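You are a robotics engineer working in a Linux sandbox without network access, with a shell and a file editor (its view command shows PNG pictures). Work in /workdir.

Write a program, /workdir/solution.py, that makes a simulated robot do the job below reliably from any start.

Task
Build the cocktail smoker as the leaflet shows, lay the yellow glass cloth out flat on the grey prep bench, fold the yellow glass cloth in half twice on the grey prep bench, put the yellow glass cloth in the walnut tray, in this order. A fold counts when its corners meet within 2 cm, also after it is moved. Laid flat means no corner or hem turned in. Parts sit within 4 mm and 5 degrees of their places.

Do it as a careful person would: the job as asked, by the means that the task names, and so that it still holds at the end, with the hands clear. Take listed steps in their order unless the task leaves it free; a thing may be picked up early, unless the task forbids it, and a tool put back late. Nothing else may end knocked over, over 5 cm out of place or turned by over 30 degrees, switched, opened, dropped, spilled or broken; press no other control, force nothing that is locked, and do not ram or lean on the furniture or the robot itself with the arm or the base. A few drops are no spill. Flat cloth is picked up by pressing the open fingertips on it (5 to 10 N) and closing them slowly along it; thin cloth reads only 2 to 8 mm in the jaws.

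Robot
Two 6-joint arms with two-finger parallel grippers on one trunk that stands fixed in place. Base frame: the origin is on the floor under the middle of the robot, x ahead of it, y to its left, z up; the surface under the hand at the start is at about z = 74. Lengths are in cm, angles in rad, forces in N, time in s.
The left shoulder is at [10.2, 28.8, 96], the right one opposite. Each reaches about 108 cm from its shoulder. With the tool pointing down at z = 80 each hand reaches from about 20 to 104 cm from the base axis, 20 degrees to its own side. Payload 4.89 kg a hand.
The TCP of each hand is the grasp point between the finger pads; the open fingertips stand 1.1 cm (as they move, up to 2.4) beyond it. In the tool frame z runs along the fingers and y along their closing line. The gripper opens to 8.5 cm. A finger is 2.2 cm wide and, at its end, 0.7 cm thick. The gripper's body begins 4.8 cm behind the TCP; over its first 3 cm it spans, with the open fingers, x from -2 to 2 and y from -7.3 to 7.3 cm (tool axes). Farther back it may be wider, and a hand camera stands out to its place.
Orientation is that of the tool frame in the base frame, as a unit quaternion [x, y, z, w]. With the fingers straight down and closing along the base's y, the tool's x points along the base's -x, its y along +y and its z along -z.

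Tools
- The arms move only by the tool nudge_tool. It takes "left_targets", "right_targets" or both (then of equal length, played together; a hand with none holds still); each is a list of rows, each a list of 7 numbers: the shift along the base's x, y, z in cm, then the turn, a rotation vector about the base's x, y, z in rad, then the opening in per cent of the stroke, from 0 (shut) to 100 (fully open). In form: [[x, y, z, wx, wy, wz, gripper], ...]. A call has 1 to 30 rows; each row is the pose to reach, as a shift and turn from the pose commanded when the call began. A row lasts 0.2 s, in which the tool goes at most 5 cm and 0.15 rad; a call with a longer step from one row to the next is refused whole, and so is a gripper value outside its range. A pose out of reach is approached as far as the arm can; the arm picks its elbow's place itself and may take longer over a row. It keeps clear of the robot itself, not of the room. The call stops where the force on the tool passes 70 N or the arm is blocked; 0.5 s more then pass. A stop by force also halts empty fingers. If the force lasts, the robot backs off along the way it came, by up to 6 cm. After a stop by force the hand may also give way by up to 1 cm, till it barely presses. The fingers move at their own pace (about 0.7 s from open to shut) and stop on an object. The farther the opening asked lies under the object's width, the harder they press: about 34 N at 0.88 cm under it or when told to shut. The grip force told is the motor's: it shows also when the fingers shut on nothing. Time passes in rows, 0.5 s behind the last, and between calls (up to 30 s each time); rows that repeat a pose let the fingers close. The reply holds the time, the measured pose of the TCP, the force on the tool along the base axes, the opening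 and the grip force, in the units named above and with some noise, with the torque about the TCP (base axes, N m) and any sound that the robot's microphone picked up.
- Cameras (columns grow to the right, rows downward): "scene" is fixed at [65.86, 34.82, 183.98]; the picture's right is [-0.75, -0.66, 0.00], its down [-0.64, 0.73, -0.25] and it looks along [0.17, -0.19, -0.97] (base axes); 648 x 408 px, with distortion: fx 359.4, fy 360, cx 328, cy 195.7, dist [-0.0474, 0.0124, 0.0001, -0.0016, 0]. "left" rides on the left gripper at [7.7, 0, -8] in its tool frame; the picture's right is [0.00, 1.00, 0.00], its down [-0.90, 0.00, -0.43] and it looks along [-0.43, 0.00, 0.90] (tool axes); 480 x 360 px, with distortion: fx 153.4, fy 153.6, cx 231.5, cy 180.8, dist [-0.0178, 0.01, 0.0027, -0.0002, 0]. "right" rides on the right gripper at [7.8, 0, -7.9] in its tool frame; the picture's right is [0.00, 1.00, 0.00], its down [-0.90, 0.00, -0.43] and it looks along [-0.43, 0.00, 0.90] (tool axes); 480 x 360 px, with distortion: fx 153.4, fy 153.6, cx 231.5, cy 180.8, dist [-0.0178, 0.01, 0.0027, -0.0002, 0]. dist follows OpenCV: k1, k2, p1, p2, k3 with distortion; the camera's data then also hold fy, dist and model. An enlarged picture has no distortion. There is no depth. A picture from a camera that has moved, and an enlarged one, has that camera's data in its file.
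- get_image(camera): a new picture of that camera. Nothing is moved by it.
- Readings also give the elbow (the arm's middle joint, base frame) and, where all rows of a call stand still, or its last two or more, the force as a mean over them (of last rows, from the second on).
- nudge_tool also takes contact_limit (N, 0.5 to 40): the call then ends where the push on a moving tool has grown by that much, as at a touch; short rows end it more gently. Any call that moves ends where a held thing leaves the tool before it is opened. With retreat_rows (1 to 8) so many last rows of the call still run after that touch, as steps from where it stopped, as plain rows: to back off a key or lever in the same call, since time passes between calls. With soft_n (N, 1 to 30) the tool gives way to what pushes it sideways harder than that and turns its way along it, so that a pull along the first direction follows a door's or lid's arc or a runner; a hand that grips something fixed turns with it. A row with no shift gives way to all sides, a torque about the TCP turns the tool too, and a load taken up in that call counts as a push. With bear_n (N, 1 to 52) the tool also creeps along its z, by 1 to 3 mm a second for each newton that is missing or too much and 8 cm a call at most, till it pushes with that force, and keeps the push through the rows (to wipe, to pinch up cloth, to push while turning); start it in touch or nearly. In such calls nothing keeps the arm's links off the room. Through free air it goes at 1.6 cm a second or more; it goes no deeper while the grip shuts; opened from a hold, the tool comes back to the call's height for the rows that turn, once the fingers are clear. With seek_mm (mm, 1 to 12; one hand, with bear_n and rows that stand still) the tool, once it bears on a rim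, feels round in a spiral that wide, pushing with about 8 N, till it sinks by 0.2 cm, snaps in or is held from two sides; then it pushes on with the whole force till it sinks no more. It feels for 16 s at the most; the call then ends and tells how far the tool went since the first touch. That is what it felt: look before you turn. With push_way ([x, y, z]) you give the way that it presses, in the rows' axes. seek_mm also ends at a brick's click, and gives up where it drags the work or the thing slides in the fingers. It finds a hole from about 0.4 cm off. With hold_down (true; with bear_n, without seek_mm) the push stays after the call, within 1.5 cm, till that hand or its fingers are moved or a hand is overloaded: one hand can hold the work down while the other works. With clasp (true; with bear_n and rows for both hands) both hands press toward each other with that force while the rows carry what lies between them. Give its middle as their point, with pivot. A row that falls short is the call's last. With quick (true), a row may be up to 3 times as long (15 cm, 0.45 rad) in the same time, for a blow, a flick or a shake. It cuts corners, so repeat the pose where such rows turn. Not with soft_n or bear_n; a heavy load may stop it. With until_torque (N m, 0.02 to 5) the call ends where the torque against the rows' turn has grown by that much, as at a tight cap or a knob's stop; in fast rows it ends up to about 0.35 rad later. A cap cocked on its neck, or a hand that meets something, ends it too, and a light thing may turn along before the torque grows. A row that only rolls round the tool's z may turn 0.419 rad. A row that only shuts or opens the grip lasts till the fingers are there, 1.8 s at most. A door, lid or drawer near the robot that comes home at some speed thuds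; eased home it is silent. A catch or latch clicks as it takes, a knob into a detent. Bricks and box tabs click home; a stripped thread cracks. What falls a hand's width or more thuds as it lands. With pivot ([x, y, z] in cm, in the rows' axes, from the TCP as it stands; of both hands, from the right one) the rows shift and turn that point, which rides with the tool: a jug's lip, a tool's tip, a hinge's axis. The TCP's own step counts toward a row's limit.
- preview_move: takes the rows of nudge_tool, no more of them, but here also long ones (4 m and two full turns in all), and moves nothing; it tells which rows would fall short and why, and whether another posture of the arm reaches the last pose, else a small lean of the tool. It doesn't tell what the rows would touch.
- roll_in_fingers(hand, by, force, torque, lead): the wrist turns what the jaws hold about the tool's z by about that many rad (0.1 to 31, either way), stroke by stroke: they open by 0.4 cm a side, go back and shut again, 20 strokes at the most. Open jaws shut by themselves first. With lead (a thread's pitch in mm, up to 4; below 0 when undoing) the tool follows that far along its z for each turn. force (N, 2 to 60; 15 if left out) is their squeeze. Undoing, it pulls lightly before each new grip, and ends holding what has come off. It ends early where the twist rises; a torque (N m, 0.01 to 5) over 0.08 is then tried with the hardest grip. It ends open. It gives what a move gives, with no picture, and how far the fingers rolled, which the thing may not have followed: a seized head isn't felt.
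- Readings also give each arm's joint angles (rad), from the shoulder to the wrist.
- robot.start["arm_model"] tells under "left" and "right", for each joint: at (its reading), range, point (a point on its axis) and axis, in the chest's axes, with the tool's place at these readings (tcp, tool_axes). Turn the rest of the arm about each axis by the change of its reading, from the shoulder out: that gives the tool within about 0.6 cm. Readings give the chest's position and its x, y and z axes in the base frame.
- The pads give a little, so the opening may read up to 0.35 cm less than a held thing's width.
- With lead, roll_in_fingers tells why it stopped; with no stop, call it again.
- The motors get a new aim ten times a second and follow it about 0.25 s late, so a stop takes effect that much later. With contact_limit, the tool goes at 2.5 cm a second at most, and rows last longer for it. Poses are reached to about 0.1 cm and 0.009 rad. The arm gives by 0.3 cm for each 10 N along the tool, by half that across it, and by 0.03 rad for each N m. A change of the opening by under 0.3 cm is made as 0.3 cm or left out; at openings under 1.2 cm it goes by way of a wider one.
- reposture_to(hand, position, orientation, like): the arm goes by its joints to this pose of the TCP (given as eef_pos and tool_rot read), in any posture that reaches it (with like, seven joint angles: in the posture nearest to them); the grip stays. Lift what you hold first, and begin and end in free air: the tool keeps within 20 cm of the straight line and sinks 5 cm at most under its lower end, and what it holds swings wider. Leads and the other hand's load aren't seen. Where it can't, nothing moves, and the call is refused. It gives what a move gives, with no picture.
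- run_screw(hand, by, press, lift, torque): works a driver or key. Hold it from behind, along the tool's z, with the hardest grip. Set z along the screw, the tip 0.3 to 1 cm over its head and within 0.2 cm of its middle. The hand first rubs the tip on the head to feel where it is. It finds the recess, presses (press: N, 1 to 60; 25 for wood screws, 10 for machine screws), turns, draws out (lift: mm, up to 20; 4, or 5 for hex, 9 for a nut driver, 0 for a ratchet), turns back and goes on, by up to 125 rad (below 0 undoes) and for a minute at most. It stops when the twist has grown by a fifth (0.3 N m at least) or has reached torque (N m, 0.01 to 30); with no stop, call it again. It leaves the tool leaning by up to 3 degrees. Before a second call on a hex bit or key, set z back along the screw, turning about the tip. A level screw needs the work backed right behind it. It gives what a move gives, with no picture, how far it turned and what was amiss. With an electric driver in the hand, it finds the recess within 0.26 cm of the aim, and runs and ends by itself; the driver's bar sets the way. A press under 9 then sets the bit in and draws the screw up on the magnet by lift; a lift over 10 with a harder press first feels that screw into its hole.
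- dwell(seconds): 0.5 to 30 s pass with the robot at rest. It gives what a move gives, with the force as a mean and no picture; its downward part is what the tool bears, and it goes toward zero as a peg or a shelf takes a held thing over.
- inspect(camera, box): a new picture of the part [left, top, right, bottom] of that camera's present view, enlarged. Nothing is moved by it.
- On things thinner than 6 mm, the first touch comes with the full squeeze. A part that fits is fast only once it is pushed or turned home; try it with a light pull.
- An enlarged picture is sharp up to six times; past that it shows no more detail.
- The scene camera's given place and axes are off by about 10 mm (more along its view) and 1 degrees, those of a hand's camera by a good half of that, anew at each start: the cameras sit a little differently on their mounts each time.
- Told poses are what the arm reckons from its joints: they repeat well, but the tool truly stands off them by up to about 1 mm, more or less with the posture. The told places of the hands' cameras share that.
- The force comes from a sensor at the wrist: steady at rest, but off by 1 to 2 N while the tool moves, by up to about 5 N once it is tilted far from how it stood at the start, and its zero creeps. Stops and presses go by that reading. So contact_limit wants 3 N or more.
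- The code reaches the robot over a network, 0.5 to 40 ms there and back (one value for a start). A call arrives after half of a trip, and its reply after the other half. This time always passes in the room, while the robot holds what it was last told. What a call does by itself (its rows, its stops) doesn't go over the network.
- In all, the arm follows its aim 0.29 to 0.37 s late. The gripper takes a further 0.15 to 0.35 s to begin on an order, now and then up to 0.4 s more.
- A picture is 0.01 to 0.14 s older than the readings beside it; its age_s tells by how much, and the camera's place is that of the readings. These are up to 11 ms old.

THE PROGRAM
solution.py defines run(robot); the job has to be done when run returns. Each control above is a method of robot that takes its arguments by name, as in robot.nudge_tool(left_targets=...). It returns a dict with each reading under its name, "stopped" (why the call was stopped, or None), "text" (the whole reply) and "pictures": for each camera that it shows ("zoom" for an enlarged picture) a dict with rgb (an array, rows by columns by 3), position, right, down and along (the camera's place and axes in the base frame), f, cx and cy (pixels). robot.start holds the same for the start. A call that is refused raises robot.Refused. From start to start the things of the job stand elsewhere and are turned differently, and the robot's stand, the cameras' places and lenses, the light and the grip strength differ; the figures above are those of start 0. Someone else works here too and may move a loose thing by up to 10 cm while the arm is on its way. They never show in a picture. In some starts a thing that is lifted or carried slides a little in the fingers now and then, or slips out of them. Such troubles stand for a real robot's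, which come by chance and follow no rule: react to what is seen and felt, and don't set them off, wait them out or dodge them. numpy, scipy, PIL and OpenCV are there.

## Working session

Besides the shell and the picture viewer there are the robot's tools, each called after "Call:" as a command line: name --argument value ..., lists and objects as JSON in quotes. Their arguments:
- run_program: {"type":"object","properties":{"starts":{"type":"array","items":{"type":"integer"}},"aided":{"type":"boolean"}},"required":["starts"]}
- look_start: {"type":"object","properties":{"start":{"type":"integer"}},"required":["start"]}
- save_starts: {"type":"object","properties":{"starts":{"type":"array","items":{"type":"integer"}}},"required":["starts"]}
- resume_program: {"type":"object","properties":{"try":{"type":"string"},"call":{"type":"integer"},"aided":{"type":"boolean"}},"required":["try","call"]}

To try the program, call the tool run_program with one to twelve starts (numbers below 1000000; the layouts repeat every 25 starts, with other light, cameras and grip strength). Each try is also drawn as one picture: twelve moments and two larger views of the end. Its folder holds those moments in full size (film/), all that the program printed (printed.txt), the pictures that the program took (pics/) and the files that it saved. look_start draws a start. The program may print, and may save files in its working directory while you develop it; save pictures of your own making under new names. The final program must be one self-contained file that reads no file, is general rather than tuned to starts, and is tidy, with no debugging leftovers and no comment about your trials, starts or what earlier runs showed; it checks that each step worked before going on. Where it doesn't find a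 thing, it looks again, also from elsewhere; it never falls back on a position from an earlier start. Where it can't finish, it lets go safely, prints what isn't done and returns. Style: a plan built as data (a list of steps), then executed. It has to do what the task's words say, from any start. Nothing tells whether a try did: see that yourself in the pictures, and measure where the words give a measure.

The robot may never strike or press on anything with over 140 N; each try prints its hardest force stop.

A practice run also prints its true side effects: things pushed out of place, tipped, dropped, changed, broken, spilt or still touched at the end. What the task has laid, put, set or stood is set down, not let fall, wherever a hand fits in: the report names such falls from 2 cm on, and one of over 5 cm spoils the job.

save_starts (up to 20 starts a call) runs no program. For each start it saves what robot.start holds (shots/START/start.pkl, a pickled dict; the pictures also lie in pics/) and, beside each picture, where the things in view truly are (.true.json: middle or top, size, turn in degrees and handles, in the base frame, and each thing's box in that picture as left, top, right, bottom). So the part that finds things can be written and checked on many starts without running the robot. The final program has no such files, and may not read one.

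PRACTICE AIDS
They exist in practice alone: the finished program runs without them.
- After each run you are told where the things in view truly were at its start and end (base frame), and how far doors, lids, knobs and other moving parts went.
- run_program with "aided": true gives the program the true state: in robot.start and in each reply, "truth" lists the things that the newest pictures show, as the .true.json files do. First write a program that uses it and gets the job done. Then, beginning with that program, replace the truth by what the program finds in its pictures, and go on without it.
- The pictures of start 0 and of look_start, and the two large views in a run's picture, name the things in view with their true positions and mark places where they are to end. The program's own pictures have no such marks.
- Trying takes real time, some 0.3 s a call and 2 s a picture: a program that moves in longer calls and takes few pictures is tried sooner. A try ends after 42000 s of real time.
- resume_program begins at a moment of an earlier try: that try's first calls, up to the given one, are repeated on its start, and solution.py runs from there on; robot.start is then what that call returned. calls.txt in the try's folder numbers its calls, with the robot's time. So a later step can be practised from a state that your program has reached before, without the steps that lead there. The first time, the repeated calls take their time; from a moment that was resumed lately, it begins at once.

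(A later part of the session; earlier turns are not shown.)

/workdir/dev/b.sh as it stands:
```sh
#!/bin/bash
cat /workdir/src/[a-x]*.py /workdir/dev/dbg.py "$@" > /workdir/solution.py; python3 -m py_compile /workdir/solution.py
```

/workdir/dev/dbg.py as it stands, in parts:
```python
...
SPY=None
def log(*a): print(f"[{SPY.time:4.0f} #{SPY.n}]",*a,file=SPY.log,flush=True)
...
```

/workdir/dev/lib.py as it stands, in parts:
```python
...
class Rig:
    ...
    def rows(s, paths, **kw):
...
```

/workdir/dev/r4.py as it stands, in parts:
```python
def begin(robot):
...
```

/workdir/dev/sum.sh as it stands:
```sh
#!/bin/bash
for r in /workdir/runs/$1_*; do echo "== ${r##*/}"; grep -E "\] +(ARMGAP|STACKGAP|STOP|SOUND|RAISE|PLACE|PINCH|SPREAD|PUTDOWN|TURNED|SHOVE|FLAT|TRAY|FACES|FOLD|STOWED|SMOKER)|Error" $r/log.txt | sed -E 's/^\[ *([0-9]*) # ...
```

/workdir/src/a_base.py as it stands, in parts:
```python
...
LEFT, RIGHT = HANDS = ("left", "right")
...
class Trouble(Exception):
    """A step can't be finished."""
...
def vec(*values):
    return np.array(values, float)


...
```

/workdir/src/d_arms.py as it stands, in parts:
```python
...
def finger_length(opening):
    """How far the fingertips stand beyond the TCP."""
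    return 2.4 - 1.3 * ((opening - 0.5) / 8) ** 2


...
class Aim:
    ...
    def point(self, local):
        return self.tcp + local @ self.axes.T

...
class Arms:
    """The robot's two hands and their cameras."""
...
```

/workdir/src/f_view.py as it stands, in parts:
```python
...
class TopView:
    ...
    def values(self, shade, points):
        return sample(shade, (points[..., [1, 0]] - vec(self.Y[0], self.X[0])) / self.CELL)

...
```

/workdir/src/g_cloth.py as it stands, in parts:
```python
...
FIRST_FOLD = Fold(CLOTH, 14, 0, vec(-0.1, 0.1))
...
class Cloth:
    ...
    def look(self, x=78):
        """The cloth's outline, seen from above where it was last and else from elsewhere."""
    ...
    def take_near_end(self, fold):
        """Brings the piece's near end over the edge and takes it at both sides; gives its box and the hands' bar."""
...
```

Call:
run_program --starts '[1,2,5,8,9,10,12,20]' --aided true

```text
start 1: the program ran to its end; ended at 482 s after 195 calls; force stops 2, the hardest at 110 N; side effects: none; picture: runs/052_start1/film.png
truly, at the start (base frame, cm): serving slate middle [66.4, 44.3, 75.1], turned 167.0 degrees; small rocks glass middle [85.7, 58.8, 77.8], turned 95.0 degrees; oak smoker top middle [90.9, 35.4, 77.0], turned -159.0 degrees; steel burner cup middle [80.4, 49.0, 76.2], turned -144.0 degrees; dark smoker lid middle [80.7, 42.1, 75.9], turned 68.0 degrees; yellow glass cloth middle [81.9, 8.7, 76.0], its own corners [[84.1, 0.0, 74.1], [72.7, 7.8, 74.4], [70.1, 4.4, 74.4], [95.0, 12.1, 74.1]], 34% lying open; grey prep bench top [96.8, 12.3, 74.0], turned -90.0 degrees; cloth tray top [76.2, -19.1, 74.6], turned -80.0 degrees; walnut tray middle [76.2, -19.1, 75.3], turned -80.0 degrees
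truly, at the end (base frame, cm): serving slate middle [66.4, 44.3, 75.1], turned 167.0 degrees; small rocks glass middle [85.7, 58.8, 77.8], turned 95.0 degrees; oak smoker top middle [90.9, 35.4, 77.0], turned -159.0 degrees; steel burner cup middle [80.4, 49.0, 76.2], turned -144.0 degrees; dark smoker lid middle [80.7, 42.1, 75.9], turned 68.0 degrees; yellow glass cloth middle [76.3, -20.7, 75.0], its own corners [[67.6, -27.8, 75.3], [68.2, -28.0, 75.1], [68.5, -29.1, 74.9], [68.1, -29.0, 74.8]], 27% lying open; grey prep bench top [96.8, 12.3, 74.0], turned -90.0 degrees; cloth tray top [76.2, -19.1, 74.6], turned -80.0 degrees; walnut tray middle [76.2, -19.1, 75.3], turned -80.0 degrees; smoker board middle [86.8, 44.8, 74.4], turned -90.0 degrees; red t-shirt middle [107.9, -28.2, 78.2], its own corners (two of the hem, then the upper outer ends) [[95.6, -28.4, 74.4], [109.4, -26.2, 74.1], [98.7, -40.8, 74.2], [100.6, -22.1, 74.1]], the middle of its top edge [120.8, -31.2, 74.4], 13% lying open; small white bowl middle [65.3, -52.2, 75.4], turned 180.0 degrees

start 2: the program ran to its end; ended at 400 s after 167 calls; force stops 9, the hardest at 116 N; side effects: glass cloth is still touched; picture: runs/052_start2/film.png
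truly, at the start (base frame, cm): serving slate middle [64.6, 37.2, 75.1], turned -105.0 degrees; small rocks glass middle [96.2, 48.8, 78.3], turned -103.0 degrees; oak smoker top middle [88.6, 38.9, 77.0], turned 175.0 degrees; steel burner cup middle [81.3, 53.7, 76.2], turned 76.0 degrees; dark smoker lid middle [80.4, 35.3, 75.9], turned -79.0 degrees; yellow glass cloth middle [81.9, 8.7, 76.0], its own corners [[84.1, 0.0, 74.1], [72.7, 7.8, 74.4], [70.1, 4.4, 74.4], [95.0, 12.1, 74.1]], 34% lying open; grey prep bench top [96.8, 12.3, 74.0], turned -90.0 degrees; cloth tray top [79.3, -30.8, 74.6], turned -90.0 degrees; smoker board middle [84.8, 44.1, 74.4], turned -95.0 degrees; walnut tray middle [79.3, -30.8, 75.3], turned -90.0 degrees
truly, at the end (base frame, cm): serving slate middle [64.6, 37.2, 75.1], turned -105.0 degrees; small rocks glass middle [96.2, 48.8, 78.3], turned -103.0 degrees; oak smoker top middle [88.6, 38.9, 77.0], turned 175.0 degrees; steel burner cup middle [81.3, 53.7, 76.2], turned 76.0 degrees; dark smoker lid middle [80.4, 35.3, 75.9], turned -79.0 degrees; yellow glass cloth middle [68.8, 5.0, 74.5], its own corners [[54.5, -4.1, 74.3], [54.8, -3.5, 74.7], [82.3, -4.7, 74.2], [82.2, -4.9, 74.1]], 49% lying open; grey prep bench top [96.8, 12.3, 74.0], turned -90.0 degrees; cloth tray top [79.3, -30.8, 74.6], turned -90.0 degrees; walnut tray middle [79.3, -30.8, 75.3], turned -90.0 degrees; smoker board middle [84.8, 44.1, 74.4], turned -95.0 degrees
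TROUBLE Rumpled()

start 5: the program ran to its end; ended at 486 s after 193 calls; force stops 0; side effects: none; picture: runs/052_start5/film.png
truly, at the start (base frame, cm): serving slate middle [66.8, 45.9, 75.1], turned -16.0 degrees; small rocks glass middle [88.9, 48.5, 78.7], turned -53.0 degrees; oak smoker top middle [95.8, 37.4, 76.7], turned -62.0 degrees; steel burner cup middle [79.6, 45.6, 76.2], turned -107.0 degrees; dark smoker lid middle [85.6, 35.7, 75.9], turned 155.0 degrees; yellow glass cloth middle [81.9, 8.7, 76.0], its own corners [[84.1, 0.0, 74.1], [72.7, 7.8, 74.4], [70.1, 4.4, 74.4], [95.0, 12.1, 74.1]], 34% lying open; grey prep bench top [96.8, 12.3, 74.0], turned -90.0 degrees; cloth tray top [74.5, -30.6, 74.6], turned -93.0 degrees
truly, at the end (base frame, cm): serving slate middle [66.8, 45.9, 75.1], turned -16.0 degrees; small rocks glass middle [88.9, 48.5, 78.7], turned -53.0 degrees; oak smoker top middle [95.8, 37.4, 76.7], turned -62.0 degrees; steel burner cup middle [79.6, 45.6, 76.2], turned -107.0 degrees; dark smoker lid middle [85.6, 35.7, 75.9], turned 155.0 degrees; yellow glass cloth middle [73.1, -30.1, 75.0], its own corners [[63.8, -36.4, 75.3], [64.0, -36.5, 75.3], [63.9, -36.6, 75.1], [63.1, -36.2, 74.7]], 26% lying open; grey prep bench top [96.8, 12.3, 74.0], turned -90.0 degrees; cloth tray top [74.5, -30.6, 74.6], turned -93.0 degrees; walnut tray middle [74.5, -30.6, 75.3], turned -93.0 degrees; small white bowl middle [65.3, -52.2, 75.4], turned 180.0 degrees; smoker board middle [86.0, 43.8, 74.4], turned -93.0 degrees; cedar block middle [78.3, -59.2, 78.9], turned -90.0 degrees; red t-shirt middle [107.9, -28.2, 78.2], its own corners (two of the hem, then the upper outer ends) [[95.6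, -28.4, 74.4], [109.4, -26.2, 74.1], [98.7, -40.8, 74.2], [100.6, -22.1, 74.1]], the middle of its top edge [120.8, -31.2, 74.4], 13% lying open; folded red t-shirt middle [91.4, -61.5, 76.9], turned -89.0 degrees

start 8: the program ran to its end; ended at 476 s after 193 calls; force stops 1, the hardest at 104 N; side effects: none; picture: runs/052_start8/film.png
truly, at the start (base frame, cm): serving slate middle [66.8, 35.5, 75.1], turned 20.0 degrees; small rocks glass middle [95.2, 54.0, 77.8], turned 26.0 degrees; oak smoker top middle [95.3, 35.2, 77.0], turned -61.0 degrees; steel burner cup middle [82.1, 46.2, 76.2], turned 39.0 degrees; dark smoker lid middle [82.3, 31.8, 75.9], turned 37.0 degrees; yellow glass cloth middle [81.9, 3.7, 76.0], its own corners [[84.1, -5.0, 74.1], [72.7, 2.8, 74.4], [70.1, -0.6, 74.4], [95.0, 7.1, 74.1]], 34% lying open; grey prep bench top [96.8, 7.3, 74.0], turned -90.0 degrees; cloth tray top [78.0, -30.0, 74.6], turned -97.0 degrees; walnut tray middle [78.0, -30.0, 75.3], turned -97.0 degrees
truly, at the end (base frame, cm): serving slate middle [66.8, 35.5, 75.1], turned 20.0 degrees; small rocks glass middle [95.2, 54.0, 77.8], turned 26.0 degrees; oak smoker top middle [95.3, 35.2, 77.0], turned -61.0 degrees; steel burner cup middle [82.1, 46.2, 76.2], turned 39.0 degrees; dark smoker lid middle [82.3, 31.8, 75.9], turned 37.0 degrees; yellow glass cloth middle [77.9, -30.5, 75.0], its own corners [[68.5, -35.4, 75.6], [68.6, -35.6, 75.2], [68.3, -37.2, 75.1], [68.0, -37.6, 74.8]], 27% lying open; grey prep bench top [96.8, 7.3, 74.0], turned -90.0 degrees; cloth tray top [78.0, -30.0, 74.6], turned -97.0 degrees; walnut tray middle [78.0, -30.0, 75.3], turned -97.0 degrees; red t-shirt middle [107.9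, -33.2, 78.2], its own corners (two of the hem, then the upper outer ends) [[95.6, -33.4, 74.4], [109.4, -31.2, 74.1], [98.7, -45.8, 74.2], [100.6, -27.1, 74.1]], the middle of its top edge [120.8, -36.2, 74.4], 13% lying open; smoker board middle [88.7, 38.5, 74.4], turned -86.0 degrees; small white bowl middle [65.3, -57.2, 75.4], turned 180.0 degrees; cedar block middle [78.3, -64.2, 78.9], turned -90.0 degrees

start 9: the program ran to its end; ended at 751 s after 277 calls; force stops 0; side effects: glass cloth on the floor; picture: runs/052_start9/film.png
truly, at the start (base frame, cm): serving slate middle [71.8, 42.8, 75.1], turned -59.0 degrees; small rocks glass middle [94.7, 63.1, 77.8], turned -27.0 degrees; oak smoker top middle [95.9, 38.7, 76.6], turned 148.0 degrees; steel burner cup middle [86.5, 59.1, 76.2], turned 89.0 degrees; dark smoker lid middle [85.5, 39.4, 75.7], turned -90.0 degrees; yellow glass cloth middle [86.9, 13.8, 76.0], its own corners [[89.1, 5.0, 74.1], [77.7, 12.9, 74.4], [75.1, 9.4, 74.4], [100.0, 17.2, 74.1]], 34% lying open; grey prep bench top [101.8, 17.3, 74.0], turned -90.0 degrees; cloth tray top [80.0, -20.4, 74.6], turned -89.0 degrees; walnut tray middle [80.0, -20.4, 75.3], turned -89.0 degrees
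truly, at the end (base frame, cm): serving slate middle [71.8, 42.8, 75.1], turned -59.0 degrees; small rocks glass middle [94.7, 63.1, 77.8], turned -27.0 degrees; oak smoker top middle [95.9, 38.7, 76.6], turned 148.0 degrees; steel burner cup middle [86.5, 59.1, 76.2], turned 89.0 degrees; dark smoker lid middle [85.5, 39.4, 75.7], turned -90.0 degrees; yellow glass cloth middle [59.0, 20.8, 1.9], its own corners [[63.2, 31.2, 1.1], [64.2, 15.8, 0.4], [56.7, 17.1, 0.1], [56.8, 26.7, 1.4]], 19% lying open; grey prep bench top [101.8, 17.3, 74.0], turned -90.0 degrees; cloth tray top [80.0, -20.4, 74.6], turned -89.0 degrees; smoker board middle [91.8, 49.8, 74.4], turned -90.0 degrees; small white bowl middle [70.3, -47.2, 75.4], turned 180.0 degrees; walnut tray middle [80.0, -20.4, 75.3], turned -89.0 degrees; cedar block middle [83.3, -54.2, 78.9], turned -90.0 degrees
TROUBLE Trouble("the cloth wasn't found")

start 10: the program ran to its end; ended at 487 s after 195 calls; force stops 0; side effects: none; picture: runs/052_start10/film.png
truly, at the start (base frame, cm): serving slate middle [67.2, 53.3, 75.1], turned 4.0 degrees; small rocks glass middle [86.1, 63.8, 77.8], turned 22.0 degrees; oak smoker top middle [92.3, 42.7, 77.0], turned -8.0 degrees; steel burner cup middle [82.3, 48.8, 76.2], turned 99.0 degrees; dark smoker lid middle [82.5, 40.6, 75.9], turned -144.0 degrees; yellow glass cloth middle [81.9, 13.7, 76.0], its own corners [[84.1, 5.0, 74.1], [72.7, 12.8, 74.4], [70.1, 9.4, 74.4], [95.0, 17.1, 74.1]], 34% lying open; grey prep bench top [96.8, 17.3, 74.0], turned -90.0 degrees; cloth tray top [77.9, -20.2, 74.6], turned -97.0 degrees; smoker board middle [87.2, 47.0, 74.4], turned -97.0 degrees; walnut tray middle [77.9, -20.2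, 75.3], turned -97.0 degrees
truly, at the end (base frame, cm): serving slate middle [67.2, 53.3, 75.1], turned 4.0 degrees; small rocks glass middle [86.1, 63.8, 77.8], turned 22.0 degrees; oak smoker top middle [92.3, 42.7, 77.0], turned -8.0 degrees; steel burner cup middle [82.3, 48.8, 76.2], turned 99.0 degrees; dark smoker lid middle [82.5, 40.6, 75.9], turned -144.0 degrees; yellow glass cloth middle [77.1, -21.4, 75.0], its own corners [[67.4, -26.8, 75.5], [67.8, -26.9, 75.1], [67.2, -27.4, 75.0], [66.8, -27.0, 75.0]], 27% lying open; grey prep bench top [96.8, 17.3, 74.0], turned -90.0 degrees; cloth tray top [77.9, -20.2, 74.6], turned -97.0 degrees; walnut tray middle [77.9, -20.2, 75.3], turned -97.0 degrees; smoker board middle [87.2, 47.0, 74.4], turned -97.0 degrees; red t-shirt middle [107.9, -23.2, 78.2], its own corners (two of the hem, then the upper outer ends) [[95.6, -23.4, 74.4], [109.4, -21.2, 74.1], [98.7, -35.8, 74.2], [100.6, -17.1, 74.1]], the middle of its top edge [120.8, -26.2, 74.4], 13% lying open; small white bowl middle [65.3, -47.2, 75.4], turned 180.0 degrees; cedar block middle [78.3, -54.2, 78.9], turned -90.0 degrees

start 12: the program ran to its end; ended at 309 s after 130 calls; force stops 1, the hardest at 111 N; side effects: none; picture: runs/052_start12/film.png
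truly, at the start (base frame, cm): serving slate middle [66.5, 29.5, 75.1], turned 153.0 degrees; small rocks glass middle [97.3, 46.6, 77.8], turned 87.0 degrees; oak smoker top middle [93.3, 29.8, 77.0], turned 135.0 degrees; steel burner cup middle [82.5, 22.5, 75.4], turned 174.0 degrees; dark smoker lid middle [82.8, 43.8, 75.9], turned 151.0 degrees; yellow glass cloth middle [81.9, -1.3, 76.0], its own corners [[84.1, -10.0, 74.1], [72.7, -2.2, 74.4], [70.1, -5.6, 74.4], [95.0, 2.1, 74.1]], 34% lying open; grey prep bench top [96.8, 2.3, 74.0], turned -90.0 degrees; cloth tray top [76.7, -36.6, 74.6], turned -85.0 degrees; smoker board middle [86.8, 34.7, 74.4], turned -90.0 degrees; walnut tray middle [76.7, -36.6, 75.3], turned -85.0 degrees
truly, at the end (base frame, cm): serving slate middle [66.5, 29.5, 75.1], turned 153.0 degrees; small rocks glass middle [97.3, 46.6, 77.8], turned 87.0 degrees; oak smoker top middle [93.3, 29.8, 77.0], turned 135.0 degrees; steel burner cup middle [82.5, 22.5, 75.4], turned 174.0 degrees; dark smoker lid middle [82.8, 43.8, 75.9], turned 151.0 degrees; yellow glass cloth middle [76.7, -36.6, 75.0], its own corners [[67.5, -42.7, 75.3], [67.9, -42.8, 75.1], [68.4, -44.3, 75.2], [67.5, -44.0, 74.7]], 26% lying open; grey prep bench top [96.8, 2.3, 74.0], turned -90.0 degrees; cloth tray top [76.7, -36.6, 74.6], turned -85.0 degrees; walnut tray middle [76.7, -36.6, 75.3], turned -85.0 degrees; smoker board middle [86.8, 34.7, 74.4], turned -90.0 degrees; red t-shirt middle [107.9, -38.2, 78.2], its own corners (two of the hem, then the upper outer ends) [[95.6, -38.4, 74.4], [109.4, -36.2, 74.1], [98.7, -50.8, 74.2], [100.6, -32.1, 74.1]], the middle of its top edge [120.8, -41.2, 74.4], 13% lying open; small white bowl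 middle [65.3, -62.2, 75.4], turned 180.0 degrees; cedar block middle [78.3, -69.2, 78.9], turned -90.0 degrees

start 20: the program ran to its end; ended at 476 s after 193 calls; force stops 1, the hardest at 111 N; side effects: none; picture: runs/052_start20/film.png
truly, at the start (base frame, cm): serving slate middle [65.7, 37.0, 75.1], turned -8.0 degrees; small rocks glass middle [95.0, 39.7, 78.7], turned 35.0 degrees; oak smoker top middle [94.9, 26.3, 76.7], turned -35.0 degrees; steel burner cup middle [81.8, 42.4, 76.2], turned 0.0 degrees; dark smoker lid middle [79.2, 28.4, 75.7], turned -125.0 degrees; yellow glass cloth middle [81.9, -1.3, 76.0], its own corners [[84.1, -10.0, 74.1], [72.7, -2.2, 74.4], [70.1, -5.6, 74.4], [95.0, 2.1, 74.1]], 34% lying open; grey prep bench top [96.8, 2.3, 74.0], turned -90.0 degrees; cloth tray top [78.0, -39.0, 74.6], turned -90.0 degrees; walnut tray middle [78.0, -39.0, 75.3], turned -90.0 degrees
truly, at the end (base frame, cm): serving slate middle [65.7, 37.0, 75.1], turned -8.0 degrees; small rocks glass middle [95.0, 39.7, 78.7], turned 35.0 degrees; oak smoker top middle [94.9, 26.3, 76.7], turned -35.0 degrees; steel burner cup middle [81.8, 42.4, 76.2], turned 0.0 degrees; dark smoker lid middle [79.2, 28.4, 75.7], turned -125.0 degrees; yellow glass cloth middle [76.9, -39.3, 75.0], its own corners [[67.8, -44.8, 75.3], [68.0, -44.9, 75.2], [67.7, -46.3, 75.5], [67.2, -46.5, 74.7]], 27% lying open; grey prep bench top [96.8, 2.3, 74.0], turned -90.0 degrees; cloth tray top [78.0, -39.0, 74.6], turned -90.0 degrees; walnut tray middle [78.0, -39.0, 75.3], turned -90.0 degrees; small white bowl middle [65.3, -62.2, 75.4], turned 180.0 degrees; cedar block middle [78.3, -69.2, 78.9], turned -90.0 degrees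; red t-shirt middle [107.9, -38.2, 78.2], its own corners (two of the hem, then the upper outer ends) [[95.6, -38.4, 74.4], [109.4, -36.2, 74.1], [98.7, -50.8, 74.2], [100.6, -32.1, 74.1]], the middle of its top edge [120.8, -41.2, 74.4], 13% lying open; smoker board middle [88.0, 36.4, 74.4], turned -83.0 degrees; folded red t-shirt middle [91.4, -71.5, 76.9], turned -89.0 degrees
```

```bash
cd /workdir; dev/sum.sh 052 | sed 's/SHOVE[^;]*;/sh;/g'; cat runs/052_*/printed.txt
```

```text
== 052_start1
PLACE 56.849999999999916 [-4.75 32.75] [79.1 12.4 74. ];pr0.27;pl0.27;SPREAD;sh;FACES True [1.09, 0.17] ;TURNED 1085 m0.59 [0. -0.1 -0.2 0.3 0.5 -0.4] z[0. 0.1 0.4 0.4];sh;STOP stopped in row 2 (right hand): the force on the tool passed its limit at 85 N (the readings are;FACES True [6.19, 6.05] ;TURNED 1090 m0.51 [0.1 0.1 0.3 0.2 0.6 -0.1] z[0. 0. 0.1 0.1];FLAT 1090 m0.50 [0.1 0.1 0.3 0.2 0.6 -0.1] z[0. 0. 0.1 0.1];sh;FACES True [0.17, 0.2] ;FOLD [0.5 -0.5 -0.2] [0.4 -0.3 -1. ] [27.87 19.66];sh;STOP stopped in row 2 (right hand): the force on the tool passed its limit at 110 N (the readings ar;FACES True [5.92, 6.12] ;FOLD [-0.2 0.7 -0.2] [0.9 1. -0.3] [0.6 0.7 -0.4] 1.4 [20.38 14.02];TRAY [77.1 -19.9] 0.16 [76.2, -19.1, 75.3] 10.0;sh;FACES True [0.48] ;STOWED [0.6 -0.2 -0.2] [0.9 -1.3 -0.4] [0.5 -1.2 -0.5] 1.6;
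== 052_start10
PLACE 56.849999999999916 [-6.4 36.5] [79.1 10.75 74. ];pr0.28;pl0.28;SPREAD;sh;FACES True [0.21, 0.21] ;TURNED 1083 m0.63 [0. -0.1 -0.4 0.2 0.2 -0.4] z[0. 0. 0.6 0. ];sh;FACES True [0.17, 0.17] ;TURNED 1085 m0.50 [0. 0. 0.2 -0.1 0.4 -0.3] z[0. 0. 0. 0.2];FLAT 1085 m0.49 [0. 0. 0.2 -0.1 0.4 -0.3] z[0. 0. 0. 0.2];sh;FACES True [0.17, 0.21] ;FOLD [0.5 -0.7 -0.2] [0.2 -0.6 -0.3] [27.92 19.59];sh;FACES True [0.35, 0.24] ;FOLD [-0.1 0.5 -0.2] [0.3 0.2 -0.3] [-0.3 0. -0.5] 0.7 [20.3 13.93];TRAY [78. -21.1] -0.1 [77.9, -20.2, 75.3] -7.0;sh;FACES True [0.45] ;STOWED [0.4 -0.1 -0.4] [-0.2 -0.6 -0.5] [-0.6 -0.2 -0.5] 1.0;
== 052_start12
PLACE 56.849999999999916 [-23.2 21. ] [79.1 3.85 74. ];pr0.2;pl0.2;SPREAD;FLAT 1050 m0.88 [-0.1 -1.8 -0.3 -0.1 -0.4 -1.4] z[0. 0. 0. 0.];sh;FACES True [0.2, 0.16] ;FOLD [0.2 -0.6 -1. ] [0.5 -0.6 -1. ] [27.59 19.51];sh;STOP stopped in row 2 (right hand): the force on the tool passed its limit at 111 N (the readings ar;FACES True [6.0, 7.75] ;FOLD [-0.1 0.4 -0.1] [1.4 0.8 0. ] [0.8 0.2 -0.5] 1.6 [20.21 13.89];TRAY [77.4 -37.6] 0.1 [76.7, -36.6, 75.3] 5.0;sh;FACES True [0.48] ;STOWED [0.4 -0.1 -0.2] [0.9 -1.6 -0.1] [0. -1.3 -0.6] 1.8;
== 052_start2
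PLACE 56.999999999999915 [-14.27 28.7 ] [79.25 10. 74. ];pr0.21;pl0.32;SPREAD;sh;STOP stopped in row 8 (left hand): the force on the tool passed its limit at 71 N (the readings are ;STOP stopped in row 3 (right hand): the force on the tool passed its limit at 104 N (the readings ar;FACES False [1.99, 3.33] ;STOP stopped in row 2 (right hand): the force on the tool passed its limit at 109 N (the readings ar;FACES True [6.12, 8.25] ;TURNED 1084 m0.36 [0.2 0. 0.1 0.3 0.3 0.1] z[0. 0.4 0. 0. ];sh;STOP stopped in row 2 (right hand): the force on the tool passed its limit at 103 N (the readings ar;FACES True [6.23, 7.6] ;TURNED 1087 m0.37 [0.2 0.2 0.5 0.1 0.5 0.2] z[0. 0. 0.2 0. ];FLAT 1087 m0.37 [0.2 0.2 0.5 0.1 0.5 0.2] z[0. 0. 0.2 0. ];sh;STOP stopped in row 2 (right hand): the force on the tool passed its limit at 116 N (the readings ar;FACES True [6.08, 6.44] ;STOP stopped in row 3 (right hand): the force on the tool passed its limit at 103 N (the readings ar;FOLD [0.3 -0.6 -0.6] [0.2 -0.1 -0.1] [27.68 19.52];sh;STOP stopped in row 2 (right hand): the force on the tool passed its limit at 115 N (the readings ar;FACES True [6.08, 6.4] ;STOP stopped in row 3 (right hand): the force on the tool passed its limit at 90 N (the readings are;STOP stopped in row 4 (right hand): the force on the tool passed its limit at 89 N (the readings are;RAISE fold Rumpled();
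== 052_start20
PLACE 56.849999999999916 [-25.16 23.3 ] [79.1 6.15 74. ];pr0.25;pl0.25;SPREAD;sh;FACES True [0.22, 0.22] ;TURNED 1085 m0.59 [0.1 -0.1 -0.2 0.3 0.3 -0.2] z[0. 0. 0.4 0. ];sh;FACES True [0.22, 0.14] ;TURNED 1081 m0.52 [0.2 -0.3 -0.2 0.4 0.1 -0.1] z[0. 0. 0. 0.];FLAT 1081 m0.52 [0.2 -0.3 -0.2 0.4 0.1 -0.1] z[0. 0. 0. 0.];sh;FACES True [0.22, 0.22] ;FOLD [0.2 -0.2 -0.2] [0.1 -0.2 -0.7] [27.75 19.52];sh;STOP stopped in row 2 (right hand): the force on the tool passed its limit at 111 N (the readings ar;FACES True [6.05, 7.16] ;FOLD [-0.1 0.3 -0.2] [1.1 0.1 -0.1] [0.9 0. -0.7] 1.2 [20.26 13.72];TRAY [78.3 -39.4] 0.0 [78.0, -39.0, 75.3] 0.0;sh;FACES True [0.47] ;STOWED [0.2 -0.1 -0.1] [-0.1 -1.5 0.2] [-0.6 -1.7 -0.6] 1.9;
== 052_start5
PLACE 56.69999999999992 [-14.2 33.8] [78.95 10. 74. ];pr0.27;pl0.27;SPREAD;sh;FACES True [0.21, 0.21] ;TURNED 1080 m0.36 [0.1 -0.6 -0.2 0.6 0.1 -0.2] z[0. 0.1 0.3 1. ];sh;FACES True [0.21, 0.17] ;TURNED 1080 m0.58 [0.2 -0.2 0.3 0.2 0.4 -0.1] z[0. 0. 0. 0.1];FLAT 1079 m0.57 [0.2 -0.2 0.3 0.2 0.4 -0.1] z[0. 0. 0. 0.1];sh;FACES True [0.21, 0.21] ;FOLD [0.2 -0.6 -0.3] [0.6 -0.6 -0.7] [27.79 19.58];sh;FACES True [0.27, 0.27] ;FOLD [-0.1 0.3 -0.2] [-0.2 0.5 -0.4] [-0.9 -0.1 -0.6] 1.1 [20.3 14.01];TRAY [75. -30.1] -0.05 [74.5, -30.6, 75.3] -3.0;sh;FACES True [0.48] ;STOWED [0.2 -0.1 0. ] [0.1 -0.2 -0.2] [-0.7 0.2 -0.6] 1.1;
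== 052_start8
PLACE 56.849999999999916 [-16.15 27. ] [79.1 9.85 74. ];pr0.27;pl0.31;SPREAD;sh;FACES True [0.31, 0.2] ;TURNED 1089 m0.39 [0.1 -0.8 -0.1 0.1 -0.4 -0. ] z[0. 0. 1.5 0. ];sh;FACES True [0.2, 0.17] ;TURNED 1093 m0.38 [0. -0.2 0.1 0.3 0.1 -0. ] z[0. 0. 0. 0.];FLAT 1088 m0.41 [0. -0.2 0.1 0.3 0.1 -0. ] z[0. 0. 0. 0.];sh;FACES True [0.27, 0.17] ;FOLD [0.3 0. -0.2] [0.1 0.3 -0.7] [27.96 19.81];sh;STOP stopped in row 2 (right hand): the force on the tool passed its limit at 104 N (the readings ar;FACES True [5.95, 8.13] ;FOLD [0.2 0.5 -0.2] [1.3 0.3 -0.4] [1.6 0.3 -0.7] 1.8 [20.45 13.76];TRAY [77.7 -31. ] -0.1 [78.0, -30.0, 75.3] -7.0;sh;FACES True [0.44] ;STOWED [0.1 -0.2 -0.4] [-0.2 -1.8 -0.5] [-0.5 -2.2 -0.8] 2.4;
== 052_start9
PLACE 61.79999999999987 [-7.6 34.3] [84.05 10. 74. ];pr0.27;pl0.23;SPREAD;pr0.23;pl0.23;SPREAD;sh;sh;sh;sh;RAISE turn_over Rumpled();PUTDOWN {'left': 8.53, 'right': 8.53};sh;RAISE turn_over Rumpled();PUTDOWN {'left': 8.53, 'right': 8.48};pr0.23;pl0.27;SPREAD;pr0.21;pl0.36;SPREAD;pr0.23;pl0.27;SPREAD;pr0.27;pl0.4;SPREAD;pr0.32;STOP stopped in row 3 (left hand): the held thing left the tool; the commanded pose is now the measu;pl2.92;STACKGAP (2.5, 'left', 'fore');STACKGAP (2.2, 'left', 'fore');SPREAD;RAISE lay_flat Trouble("the cloth wasn't found");
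TROUBLE Rumpled()
TROUBLE Trouble("the cloth wasn't found")
```

```bash
cd /workdir && grep -m3 STOP runs/052_start2/log.txt; sed -n 58,72p runs/052_start2/calls.txt | tr '\n' ';'; cat > dev/r13.py <<'EOF'
def run(robot):
    cloth=begin(robot); arms=cloth.arms
    def sh(tag):
        r=SPY.last
        log(tag,*[f"{h[0]} tip {arms.aim[h].point(vec(0,0,finger_length(arms.opening[h])))} o {arms.opening[h]} F {arms.force[h]} T {vec(*r[h+'_ft_torque'])}" for h in HANDS],r['stopped'])
    _p=Arms.play
    def play(self,rows,**o):
        n=max(map(len,rows.values()))
        if min(r[-1][0].tcp[2] for r in rows.values())<82 and len(rows)==2:
            for i in range(n):
                if rows[LEFT][i][0].tcp[2]>82 and i<n-1: 
                    _p(self,{h:r[i:i+1] for h,r in rows.items()},**o); continue
                s=_p(self,{h:r[i:i+1] for h,r in rows.items()},**o); sh(f'row{i}')
                if s: raise Trouble(s)
            return None
        return _p(self,rows,**o)
    Arms.play=play
    try:
        cloth.look(cloth.edge+10); cloth.take_near_end(FIRST_FOLD)
    except Exception as e: log(repr(e))
EOF
dev/b.sh dev/r4.py dev/dbg2.py dev/r13.py
```

```text
[ 147 #45]    STOP stopped in row 8 (left hand): the force on the tool passed its limit at 71 N (the readings are from after the stop); the commanded pose is now the mea
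[ 154 #47]    STOP stopped in row 3 (right hand): the force on the tool passed its limit at 104 N (the readings are from after the stop); the commanded pose is now the m
[ 181 #54]    STOP stopped in row 2 (right hand): the force on the tool passed its limit at 109 N (the readings are from after the stop); the commanded pose is now the m
58 128.0 s nudge_tool;59 129.6 s nudge_tool;60 132.5 s nudge_tool;61 132.6 s inspect;62 137.1 s nudge_tool;63 141.8 s nudge_tool;64 144.7 s nudge_tool;65 147.0 s nudge_tool;66 152.7 s nudge_tool;67 153.7 s nudge_tool;68 159.6 s nudge_tool;69 165.1 s nudge_tool;70 165.1 s inspect;71 169.9 s nudge_tool;72 174.6 s nudge_tool;
```

Call:
resume_program --try "runs/052_start2" --call 60 --aided true

```text
start 2: the program ran to its end; ended at 161 s after 25 calls; force stops 1, the hardest at 117 N; side effects: glass cloth is still touched; picture: runs/053_start2/film.png
truly, at the start (base frame, cm): serving slate middle [64.6, 37.2, 75.1], turned -105.0 degrees; small rocks glass middle [96.2, 48.8, 78.3], turned -103.0 degrees; oak smoker top middle [88.6, 38.9, 77.0], turned 175.0 degrees; steel burner cup middle [81.3, 53.7, 76.2], turned 76.0 degrees; dark smoker lid middle [80.4, 35.3, 75.9], turned -79.0 degrees; yellow glass cloth middle [81.9, 8.7, 76.0], its own corners [[84.1, 0.0, 74.1], [72.7, 7.8, 74.4], [70.1, 4.4, 74.4], [95.0, 12.1, 74.1]], 34% lying open; grey prep bench top [96.8, 12.3, 74.0], turned -90.0 degrees; cloth tray top [79.3, -30.8, 74.6], turned -90.0 degrees; smoker board middle [84.8, 44.1, 74.4], turned -95.0 degrees; walnut tray middle [79.3, -30.8, 75.3], turned -90.0 degrees
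truly, at the end (base frame, cm): serving slate middle [64.6, 37.2, 75.1], turned -105.0 degrees; small rocks glass middle [96.2, 48.8, 78.3], turned -103.0 degrees; oak smoker top middle [88.6, 38.9, 77.0], turned 175.0 degrees; steel burner cup middle [81.3, 53.7, 76.2], turned 76.0 degrees; dark smoker lid middle [80.4, 35.3, 75.9], turned -79.0 degrees; yellow glass cloth middle [74.0, 6.1, 74.1], its own corners [[94.5, -6.3, 74.1], [55.1, -8.1, 73.5], [54.3, 19.1, 74.6], [92.4, 20.9, 74.1]], 99% lying open; grey prep bench top [96.8, 12.3, 74.0], turned -90.0 degrees; cloth tray top [79.3, -30.8, 74.6], turned -90.0 degrees; walnut tray middle [79.3, -30.8, 75.3], turned -90.0 degrees; smoker board middle [84.8, 44.1, 74.4], turned -95.0 degrees
```

```bash
cd /workdir && cut -c1-260 runs/053_start2/log.txt; grep -E "look|PINCH|SPREAD|RAISE|SHOVE|STOP" runs/052_start9/log.txt | sed -E 's/\[\(.*\)\] TRUE/TRUE/' | cut -c1-220 | sed -n '4,60p'
```

```text
[ 136 #2] look area 1048 box [74.13  5.95] 0.05 [38.7  27.08] m1.11 [([54.4, 19.2], 1.6), ([94.2, -6.3], 1.7), ([55.2, -8.6], 2.6), ([92.9, 20.6], 4.6)] TRUE ([[94.5, -6.3, 74.1], [55.1, -8.1, 73.5], [54.4, 19.2, 73.2], [92.4, 20.9, 74.1]], 0.99)
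[ 153 #13] row8 l tip [54.26 16.41 78.86] o 6.48 F [ 0.3  2.7 -2. ] T [-0.28 -0.27 -0.31] r tip [54.19 -6.26 78.84] o 6.52 F [1.1 0.9 0.7] T [-0.05  0.07 -0.11] None
[ 154 #14] row9 l tip [54.29 16.32 76.32] o 6.48 F [ 0.4  2.4 -1.7] T [-0.26 -0.23 -0.27] r tip [54.32 -6.33 76.45] o 6.52 F [1.2 0.  0.9] T [-0.03  0.1   0.01] None
[ 155 #15] row10 l tip [54.28 16.42 73.87] o 6.48 F [ 0.1  2.9 -1.7] T [-0.29 -0.25 -0.32] r tip [54.24 -6.32 73.78] o 6.52 F [2.2 0.1 0.4] T [0.   0.11 0.01] None
[ 156 #16] row0 l tip [55.36 16.41 73.76] o 6.48 F [-0.2  2.3 -1.9] T [-0.27 -0.28 -0.27] r tip [55.29 -6.3  73.78] o 6.52 F [0.8 0.2 0.8] T [-0.02  0.06 -0.04] None
[ 157 #17] row1 l tip [56.32 16.32 73.88] o 6.48 F [ 0.   2.2 -2.1] T [-0.26 -0.31 -0.25] r tip [56.33 -6.32 73.78] o 6.52 F [1.2 0.2 0.8] T [-0.04  0.1  -0.02] None
[ 158 #18] row2 l tip [57.36 16.45 73.81] o 6.48 F [-0.3  2.2 -1.7] T [-0.25 -0.27 -0.25] r tip [57.3  -6.34 73.79] o 6.52 F [0.3 0.4 0.1] T [-0.04 -0.06 -0.06] None
[ 158 #19] row3 l tip [58.35 16.31 73.74] o 6.48 F [-0.1  2.2 -1.9] T [-0.25 -0.27 -0.26] r tip [58.36 -6.32 73.81] o 6.52 F [0.8 0.1 0.9] T [-0.04  0.07 -0.04] None
[ 159 #20] row4 l tip [58.25 16.39 74.86] o 6.59 F [-3.   1.9 -4.5] T [-0.24 -0.15 -0.29] r tip [58.46 -6.3  74.22] o 6.73 F [  4.7   2.4 -17.9] T [ 0.07 -0.13 -0.1 ] None
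[ 160 #21] row5 l tip [58.24 16.36 75.78] o 6.69 F [-5.7  1.5 -6. ] T [-0.23 -0.05 -0.3 ] r tip [58.52 -6.28 74.41] o 7.12 F [ 13.3   8.  -56.4] T [ 0.58 -0.58  0.  ] None
[ 161 #22]    STOP stopped in row 1 (right hand): the force on the tool passed its limit at 117 N (the readings are from after the stop); the commanded pose is now the m
[ 161 #22] row6 l tip [58.19 16.33 76.02] o 6.52 F [-1.   1.7 -1.2] T [-0.27 -0.22 -0.25] r tip [58.44 -6.33 74.27] o 6.76 F [  7.6   2.4 -12.6] T [ 0.1  -0.33 -0.04] stopped in row 1 (right hand): the force on the tool passed its limit at 117 N (the readings 
[ 161 #22] RAISE take_by_faces Trouble('stopped in row 1 (right hand): the force on the tool passed its limit at 117 N (the readings are from after the stop); the commanded pose is now the measured one')
[ 161 #22] Trouble('stopped in row 1 (right hand): the force on the tool passed its limit at 117 N (the readings are from after the stop); the commanded pose is now the measured one')
[  59 #17] look area 442 box [79.79 -5.57] -1.05 [16.33 10.53] m29.23 TRUE ([[85.1, -7.7, 74.1], [84.3, -19.6, 90.8], [82.4, -19.3, 89.6], [70.4, -1.7, 74.1]], 0.24)
[  74 #21] PINCH left 0.23 [73.01 -2.8  78.92]
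[ 106 #31] SPREAD
[ 116 #33] look area 531 box [83.52 15.88] -0.07 [35.93 15.71] m5.78 TRUE ([[94.2, 3.9, 74.1], [66.4, 21.2, 75.8], [65.3, 23.5, 74.1], [101.8, 22.7, 74.1]], 0.5)
[ 130 #38] PINCH right 0.23 [67.73 22.82 79.04]
[ 139 #40] look area 623 box [ 86.32 -13.62] -1.28 [39.7  15.72] m5.45 TRUE ([[93.0, 2.3, 74.1], [79.8, -24.1, 75.3], [83.5, -19.3, 89.5], [71.9, 0.5, 74.1]], 0.4)
[ 154 #44] PINCH left 0.23 [74.23 -0.96 79.06]
[ 186 #54] SPREAD
[ 196 #56] look area 1032 box [84.97  9.97] 0.01 [38.23 27.15] m1.53 TRUE ([[105.1, -3.1, 74.1], [65.3, -3.4, 74.1], [66.7, 23.3, 74.2], [103.5, 23.3, 74.1]], 0.97)
[ 196 #56] SHOVE [-6.65 -1.92] -0.01
[ 212 #64] look area 1038 box [79.26  8.23] 0.00 [38.28 27.12] m0.87 TRUE ([[98.8, -5.2, 74.1], [59.7, -5.4, 72.6], [60.9, 21.8, 72.6], [98.2, 21.5, 74.1]], 0.96)
[ 212 #64] SHOVE [-0.91 -0.18] -0.0
[ 228 #72] look area 994 box [79.29  8.08] 0.02 [36.69 27.1 ] m0.71 TRUE ([[98.1, -5.3, 74.1], [60.8, -5.6, 70.9], [61.3, 21.5, 71.6], [97.4, 21.3, 74.1]], 0.93)
[ 228 #72] SHOVE [-1.75 -0.03] -0.02
[ 243 #80] look area 944 box [78.75  8.17] 0.01 [34.76 27.17] m0.74 TRUE ([[96.4, -5.4, 74.1], [61.9, -5.3, 69.2], [61.5, 21.8, 70.2], [96.0, 21.3, 74.1]], 0.89)
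[ 243 #80] SHOVE [-2.17 -0.12] -0.01
[ 258 #88] look area 892 box [77.62  8.06] -0.00 [32.84 27.13] m0.78 TRUE ([[94.1, -5.8, 74.1], [62.1, -5.1, 67.3], [62.5, 21.6, 68.3], [94.1, 20.9, 74.1]], 0.84)
[ 258 #88] RAISE turn_over Rumpled()
[ 282 #98] look area 888 box [77.72  8.02] -0.00 [32.68 27.24] m0.67 TRUE ([[94.1, -5.8, 74.1], [62.1, -5.1, 67.3], [62.5, 21.6, 68.3], [94.1, 20.9, 74.1]], 0.84)
[ 282 #98] SHOVE [-2.19  0.03] 0.0
[ 298 #106] look area 831 box [76.46  8.07] -0.00 [30.65 27.16] m0.76 TRUE ([[91.8, -5.8, 74.1], [62.3, -4.9, 65.0], [62.7, 21.8, 66.4], [91.8, 20.9, 74.1]], 0.78)
[ 298 #106] RAISE turn_over Rumpled()
[ 322 #116] look area 827 box [76.58  8.  ] 0.00 [30.43 27.29] m0.72 TRUE ([[91.8, -5.8, 74.1], [62.3, -4.9, 65.0], [62.7, 21.8, 66.4], [91.8, 20.9, 74.1]], 0.78)
[ 341 #121] PINCH right 0.23 [63.07 -3.21 79.04]
[ 349 #123] look area 456 box [ 85.22 -18.29] -1.07 [39.02 11.09] m5.56 TRUE ([[81.1, -18.1, 74.7], [81.9, -21.9, 82.8], [75.7, -10.7, 74.7], [81.3, 1.8, 74.1]], 0.26)
[ 365 #127] PINCH left 0.27 [79.88 -0.44 79.04]
[ 397 #137] SPREAD
[ 406 #139] look area 608 box [82.07  8.9 ] 0.80 [18.46 14.39] m16.53 TRUE ([[84.8, 1.8, 74.1], [64.0, 18.7, 74.1], [75.3, 1.7, 74.8], [103.6, 21.2, 74.1]], 0.57)
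[ 421 #144] PINCH right 0.21 [84.3   4.74 79.01]
[ 430 #146] look area 638 box [ 86.41 -15.53] -1.04 [46.32 13.32] m6.45 TRUE ([[82.1, -19.3, 89.5], [68.6, -3.2, 74.1], [73.2, -1.7, 74.2], [82.1, -16.1, 74.7]], 0.4)
[ 440 #150] PINCH left 0.36 [73.83  4.54 78.93]
[ 472 #160] SPREAD
[ 482 #162] look area 617 box [85.77 15.23] 0.27 [35.68 17.24] m5.78 TRUE ([[63.9, 24.1, 74.1], [99.8, 11.8, 75.3], [101.5, 17.8, 74.1], [74.0, -1.0, 74.1]], 0.58)
[ 501 #167] PINCH right 0.23 [74.56  1.84 79.07]
[ 509 #169] look area 473 box [79.29 -7.63] -1.16 [15.2   9.83] m23.90 TRUE ([[74.0, -18.9, 76.4], [90.5, -2.2, 74.1], [87.4, -0.4, 74.3], [82.8, -19.5, 88.0]], 0.32)
[ 525 #173] PINCH left 0.27 [88.54  2.71 79.04]
[ 559 #184] SPREAD
[ 569 #186] look area 560 box [86.02 16.61] 0.01 [31.34 15.24] m6.99 TRUE ([[75.9, 4.2, 74.8], [103.9, 18.2, 74.8], [97.7, 6.7, 75.4], [63.3, 19.4, 74.1]], 0.52)
[ 588 #191] PINCH right 0.27 [75.67  6.82 78.94]
[ 596 #193] look area 304 box [ 78.66 -16.61] -0.76 [11.71  6.43] m19.49 TRUE ([[82.3, -19.3, 89.6], [87.6, -2.7, 74.1], [88.7, -12.1, 76.5], [76.4, -19.0, 75.7]], 0.21)
[ 612 #197] PINCH left 0.4 [81.89 -2.4  79.07]
[ 644 #207] SPREAD
[ 654 #209] look area 400 box [85.95 15.95] 0.16 [33.42 11.32] m5.24 TRUE ([[66.4, 22.0, 74.1], [102.5, 17.5, 74.1], [88.6, 11.1, 76.7], [73.4, 9.1, 74.1]], 0.38)
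[ 672 #214] PINCH right 0.32 [72.01  7.55 79.11]
[ 680 #216] look area 493 box [ 86.87 -15.29] -1.30 [34.81 11.9 ] m6.28 TRUE ([[80.8, -15.6, 74.7], [81.2, 6.5, 74.1], [72.6, -5.9, 74.6], [86.3, -18.9, 88.3]], 0.28)
[ 696 #220]    STOP stopped in row 3 (left hand): the held thing left the tool; the commanded pose is now the measured one
[ 696 #220] PINCH left 2.92 [75.37 -6.72 79.15]
[ 732 #231] SPREAD
[ 742 #233] look: no outline
[ 745 #234] look: no outline
[ 748 #235] look: no outline
[ 751 #236] look: no outline
[ 751 #236] RAISE lay_flat Trouble("the cloth wasn't found")
    outline = self.look()
  File "solution.py", line 1101, in look
```

```bash
cd /workdir && for s in 5 10 20 8; do echo == $s; sed -n '/FLAT/,/TRAY/p' runs/052_start$s/log.txt | grep -E 'look|far' | sed -E 's/\[\(.*\)\] TRUE/TRUE/' | cut -c12-220 | head -8; done
```

```text
== 5
look area 1068 box [74.1  5. ] 0.00 [39.   27.31] m0.75 TRUE ([[93.9, -9.0, 74.1], [54.9, -8.5, 72.5], [54.9, 19.1, 73.0], [93.9, 18.4, 74.2]], 1.0)
 far [80.1  18.65] [79.32 18.73 74.  ]
 far [80.1  -8.65] [79.7  -8.09 74.  ]
 look area 545 box [69.94  5.27] -1.56 [27.79 19.58] m0.39 TRUE ([[80.0, -8.7, 74.1], [79.8, -8.1, 74.4], [79.2, 19.4, 74.8], [79.8, 18.8, 74.1]], 0.52)
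 look area 534 box [68.15  4.81] 0.01 [27.2  19.56] m0.52 TRUE ([[54.6, -5.0, 72.5], [54.7, -4.8, 73.6], [82.2, -4.3, 74.8], [81.5, -4.8, 74.1]], 0.5)
 far [80.1  14.57] [81.11 14.17 74.  ]
 far [80.1  -5.18] [80.91 -4.86 74.  ]
 look area 286 box [74.21  4.8 ] 1.55 [20.3  14.01] m0.99 TRUE ([[81.1, -5.0, 74.7], [81.0, -4.7, 74.5], [80.9, -4.5, 74.3], [80.2, -5.1, 74.1]], 0.26)
== 10
look area 1069 box [74.35  9.32] -0.01 [39.02 27.53] m0.84 TRUE ([[94.2, -4.4, 74.1], [55.0, -4.2, 73.0], [55.2, 23.2, 72.5], [94.0, 22.9, 74.3]], 1.0)
 far [80.25 23.14] [79.81 22.63 74.  ]
 far [80.25 -4.16] [79.44 -3.08 74.  ]
 look area 548 box [70.19  9.36] 1.56 [27.92 19.59] m0.43 TRUE ([[79.9, -4.7, 74.1], [79.4, -4.0, 74.3], [80.0, 23.3, 74.7], [80.2, 22.7, 74.4]], 0.52)
 look area 543 box [68.56  5.37] 0.00 [27.59 19.66] m0.41 TRUE ([[54.8, -4.4, 73.0], [55.2, -3.9, 74.0], [82.6, -4.0, 74.7], [82.0, -4.2, 74.4]], 0.51)
 far [80.25 15.2 ] [81.28 14.9  74.  ]
 far [80.25 -4.55] [80.9  -4.63 74.  ]
 look area 285 box [74.31  5.4 ] 1.54 [20.3  13.93] m0.81 TRUE ([[81.0, -4.5, 74.7], [80.9, -4.0, 74.5], [81.3, -4.3, 74.4], [80.7, -4.5, 74.2]], 0.26)
== 20
look area 1075 box [74.35  4.93] -0.01 [39.16 27.45] m0.65 TRUE ([[94.0, -9.0, 74.1], [54.8, -8.6, 72.7], [55.1, 18.9, 72.7], [94.0, 18.4, 74.1]], 1.0)
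 far [80.25 18.7 ] [79.84 18.54 74.  ]
 far [80.25 -8.6 ] [79.86 -8.38 74.  ]
 look area 544 box [70.21  4.92] -1.57 [27.75 19.52] m0.43 TRUE ([[80.1, -8.8, 74.1], [79.9, -8.6, 74.3], [79.9, 18.9, 74.8], [80.0, 18.7, 74.1]], 0.52)
 look area 540 box [68.45  4.75] 0.01 [27.54 19.58] m0.42 TRUE ([[55.0, -5.1, 73.0], [55.0, -4.9, 73.4], [82.4, -4.6, 74.7], [82.1, -4.8, 74.1]], 0.52)
 far [80.25 14.43] [82.   14.86 74.  ]
 far [80.25 -5.32] [81.83 -4.85 74.  ]
 look area 279 box [75.12  5.33] 1.52 [20.26 13.72] m0.48 TRUE ([[80.5, -4.7, 74.8], [80.4, -4.4, 74.6], [81.6, -4.6, 74.7], [81.4, -4.7, 74.1]], 0.27)
== 8
look area 1078 box [74.42  4.86] -0.01 [39.26 27.61] m1.01 TRUE ([[94.1, -9.0, 74.1], [54.8, -8.8, 72.9], [55.5, 18.7, 72.5], [94.0, 18.5, 74.1]], 1.0)
 far [80.25 18.65] [79.78 18.35 74.  ]
 far [80.25 -8.65] [79.89 -8.8  74.  ]
 look area 556 box [70.3   4.52] -1.56 [27.96 19.81] m0.49 TRUE ([[80.2, -9.2, 74.1], [79.9, -9.2, 74.3], [80.0, 18.1, 74.8], [80.1, 18.4, 74.1]], 0.52)
 look area 551 box [68.5   4.89] 0.01 [27.8  19.78] m0.60 TRUE ([[55.1, -5.1, 73.1], [55.0, -4.7, 73.4], [82.1, -4.8, 74.8], [82.4, -4.9, 74.1]], 0.51)
 far [80.25 14.61] [82. 15. 74.]
 far [80.25 -5.14] [81.62 -5.12 74.  ]
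 look area 282 box [75.25  5.32] 1.52 [20.45 13.76] m0.63 TRUE ([[80.2, -5.0, 74.8], [80.4, -4.5, 74.6], [81.5, -4.7, 74.4], [81.8, -4.7, 74.1]], 0.27)
```

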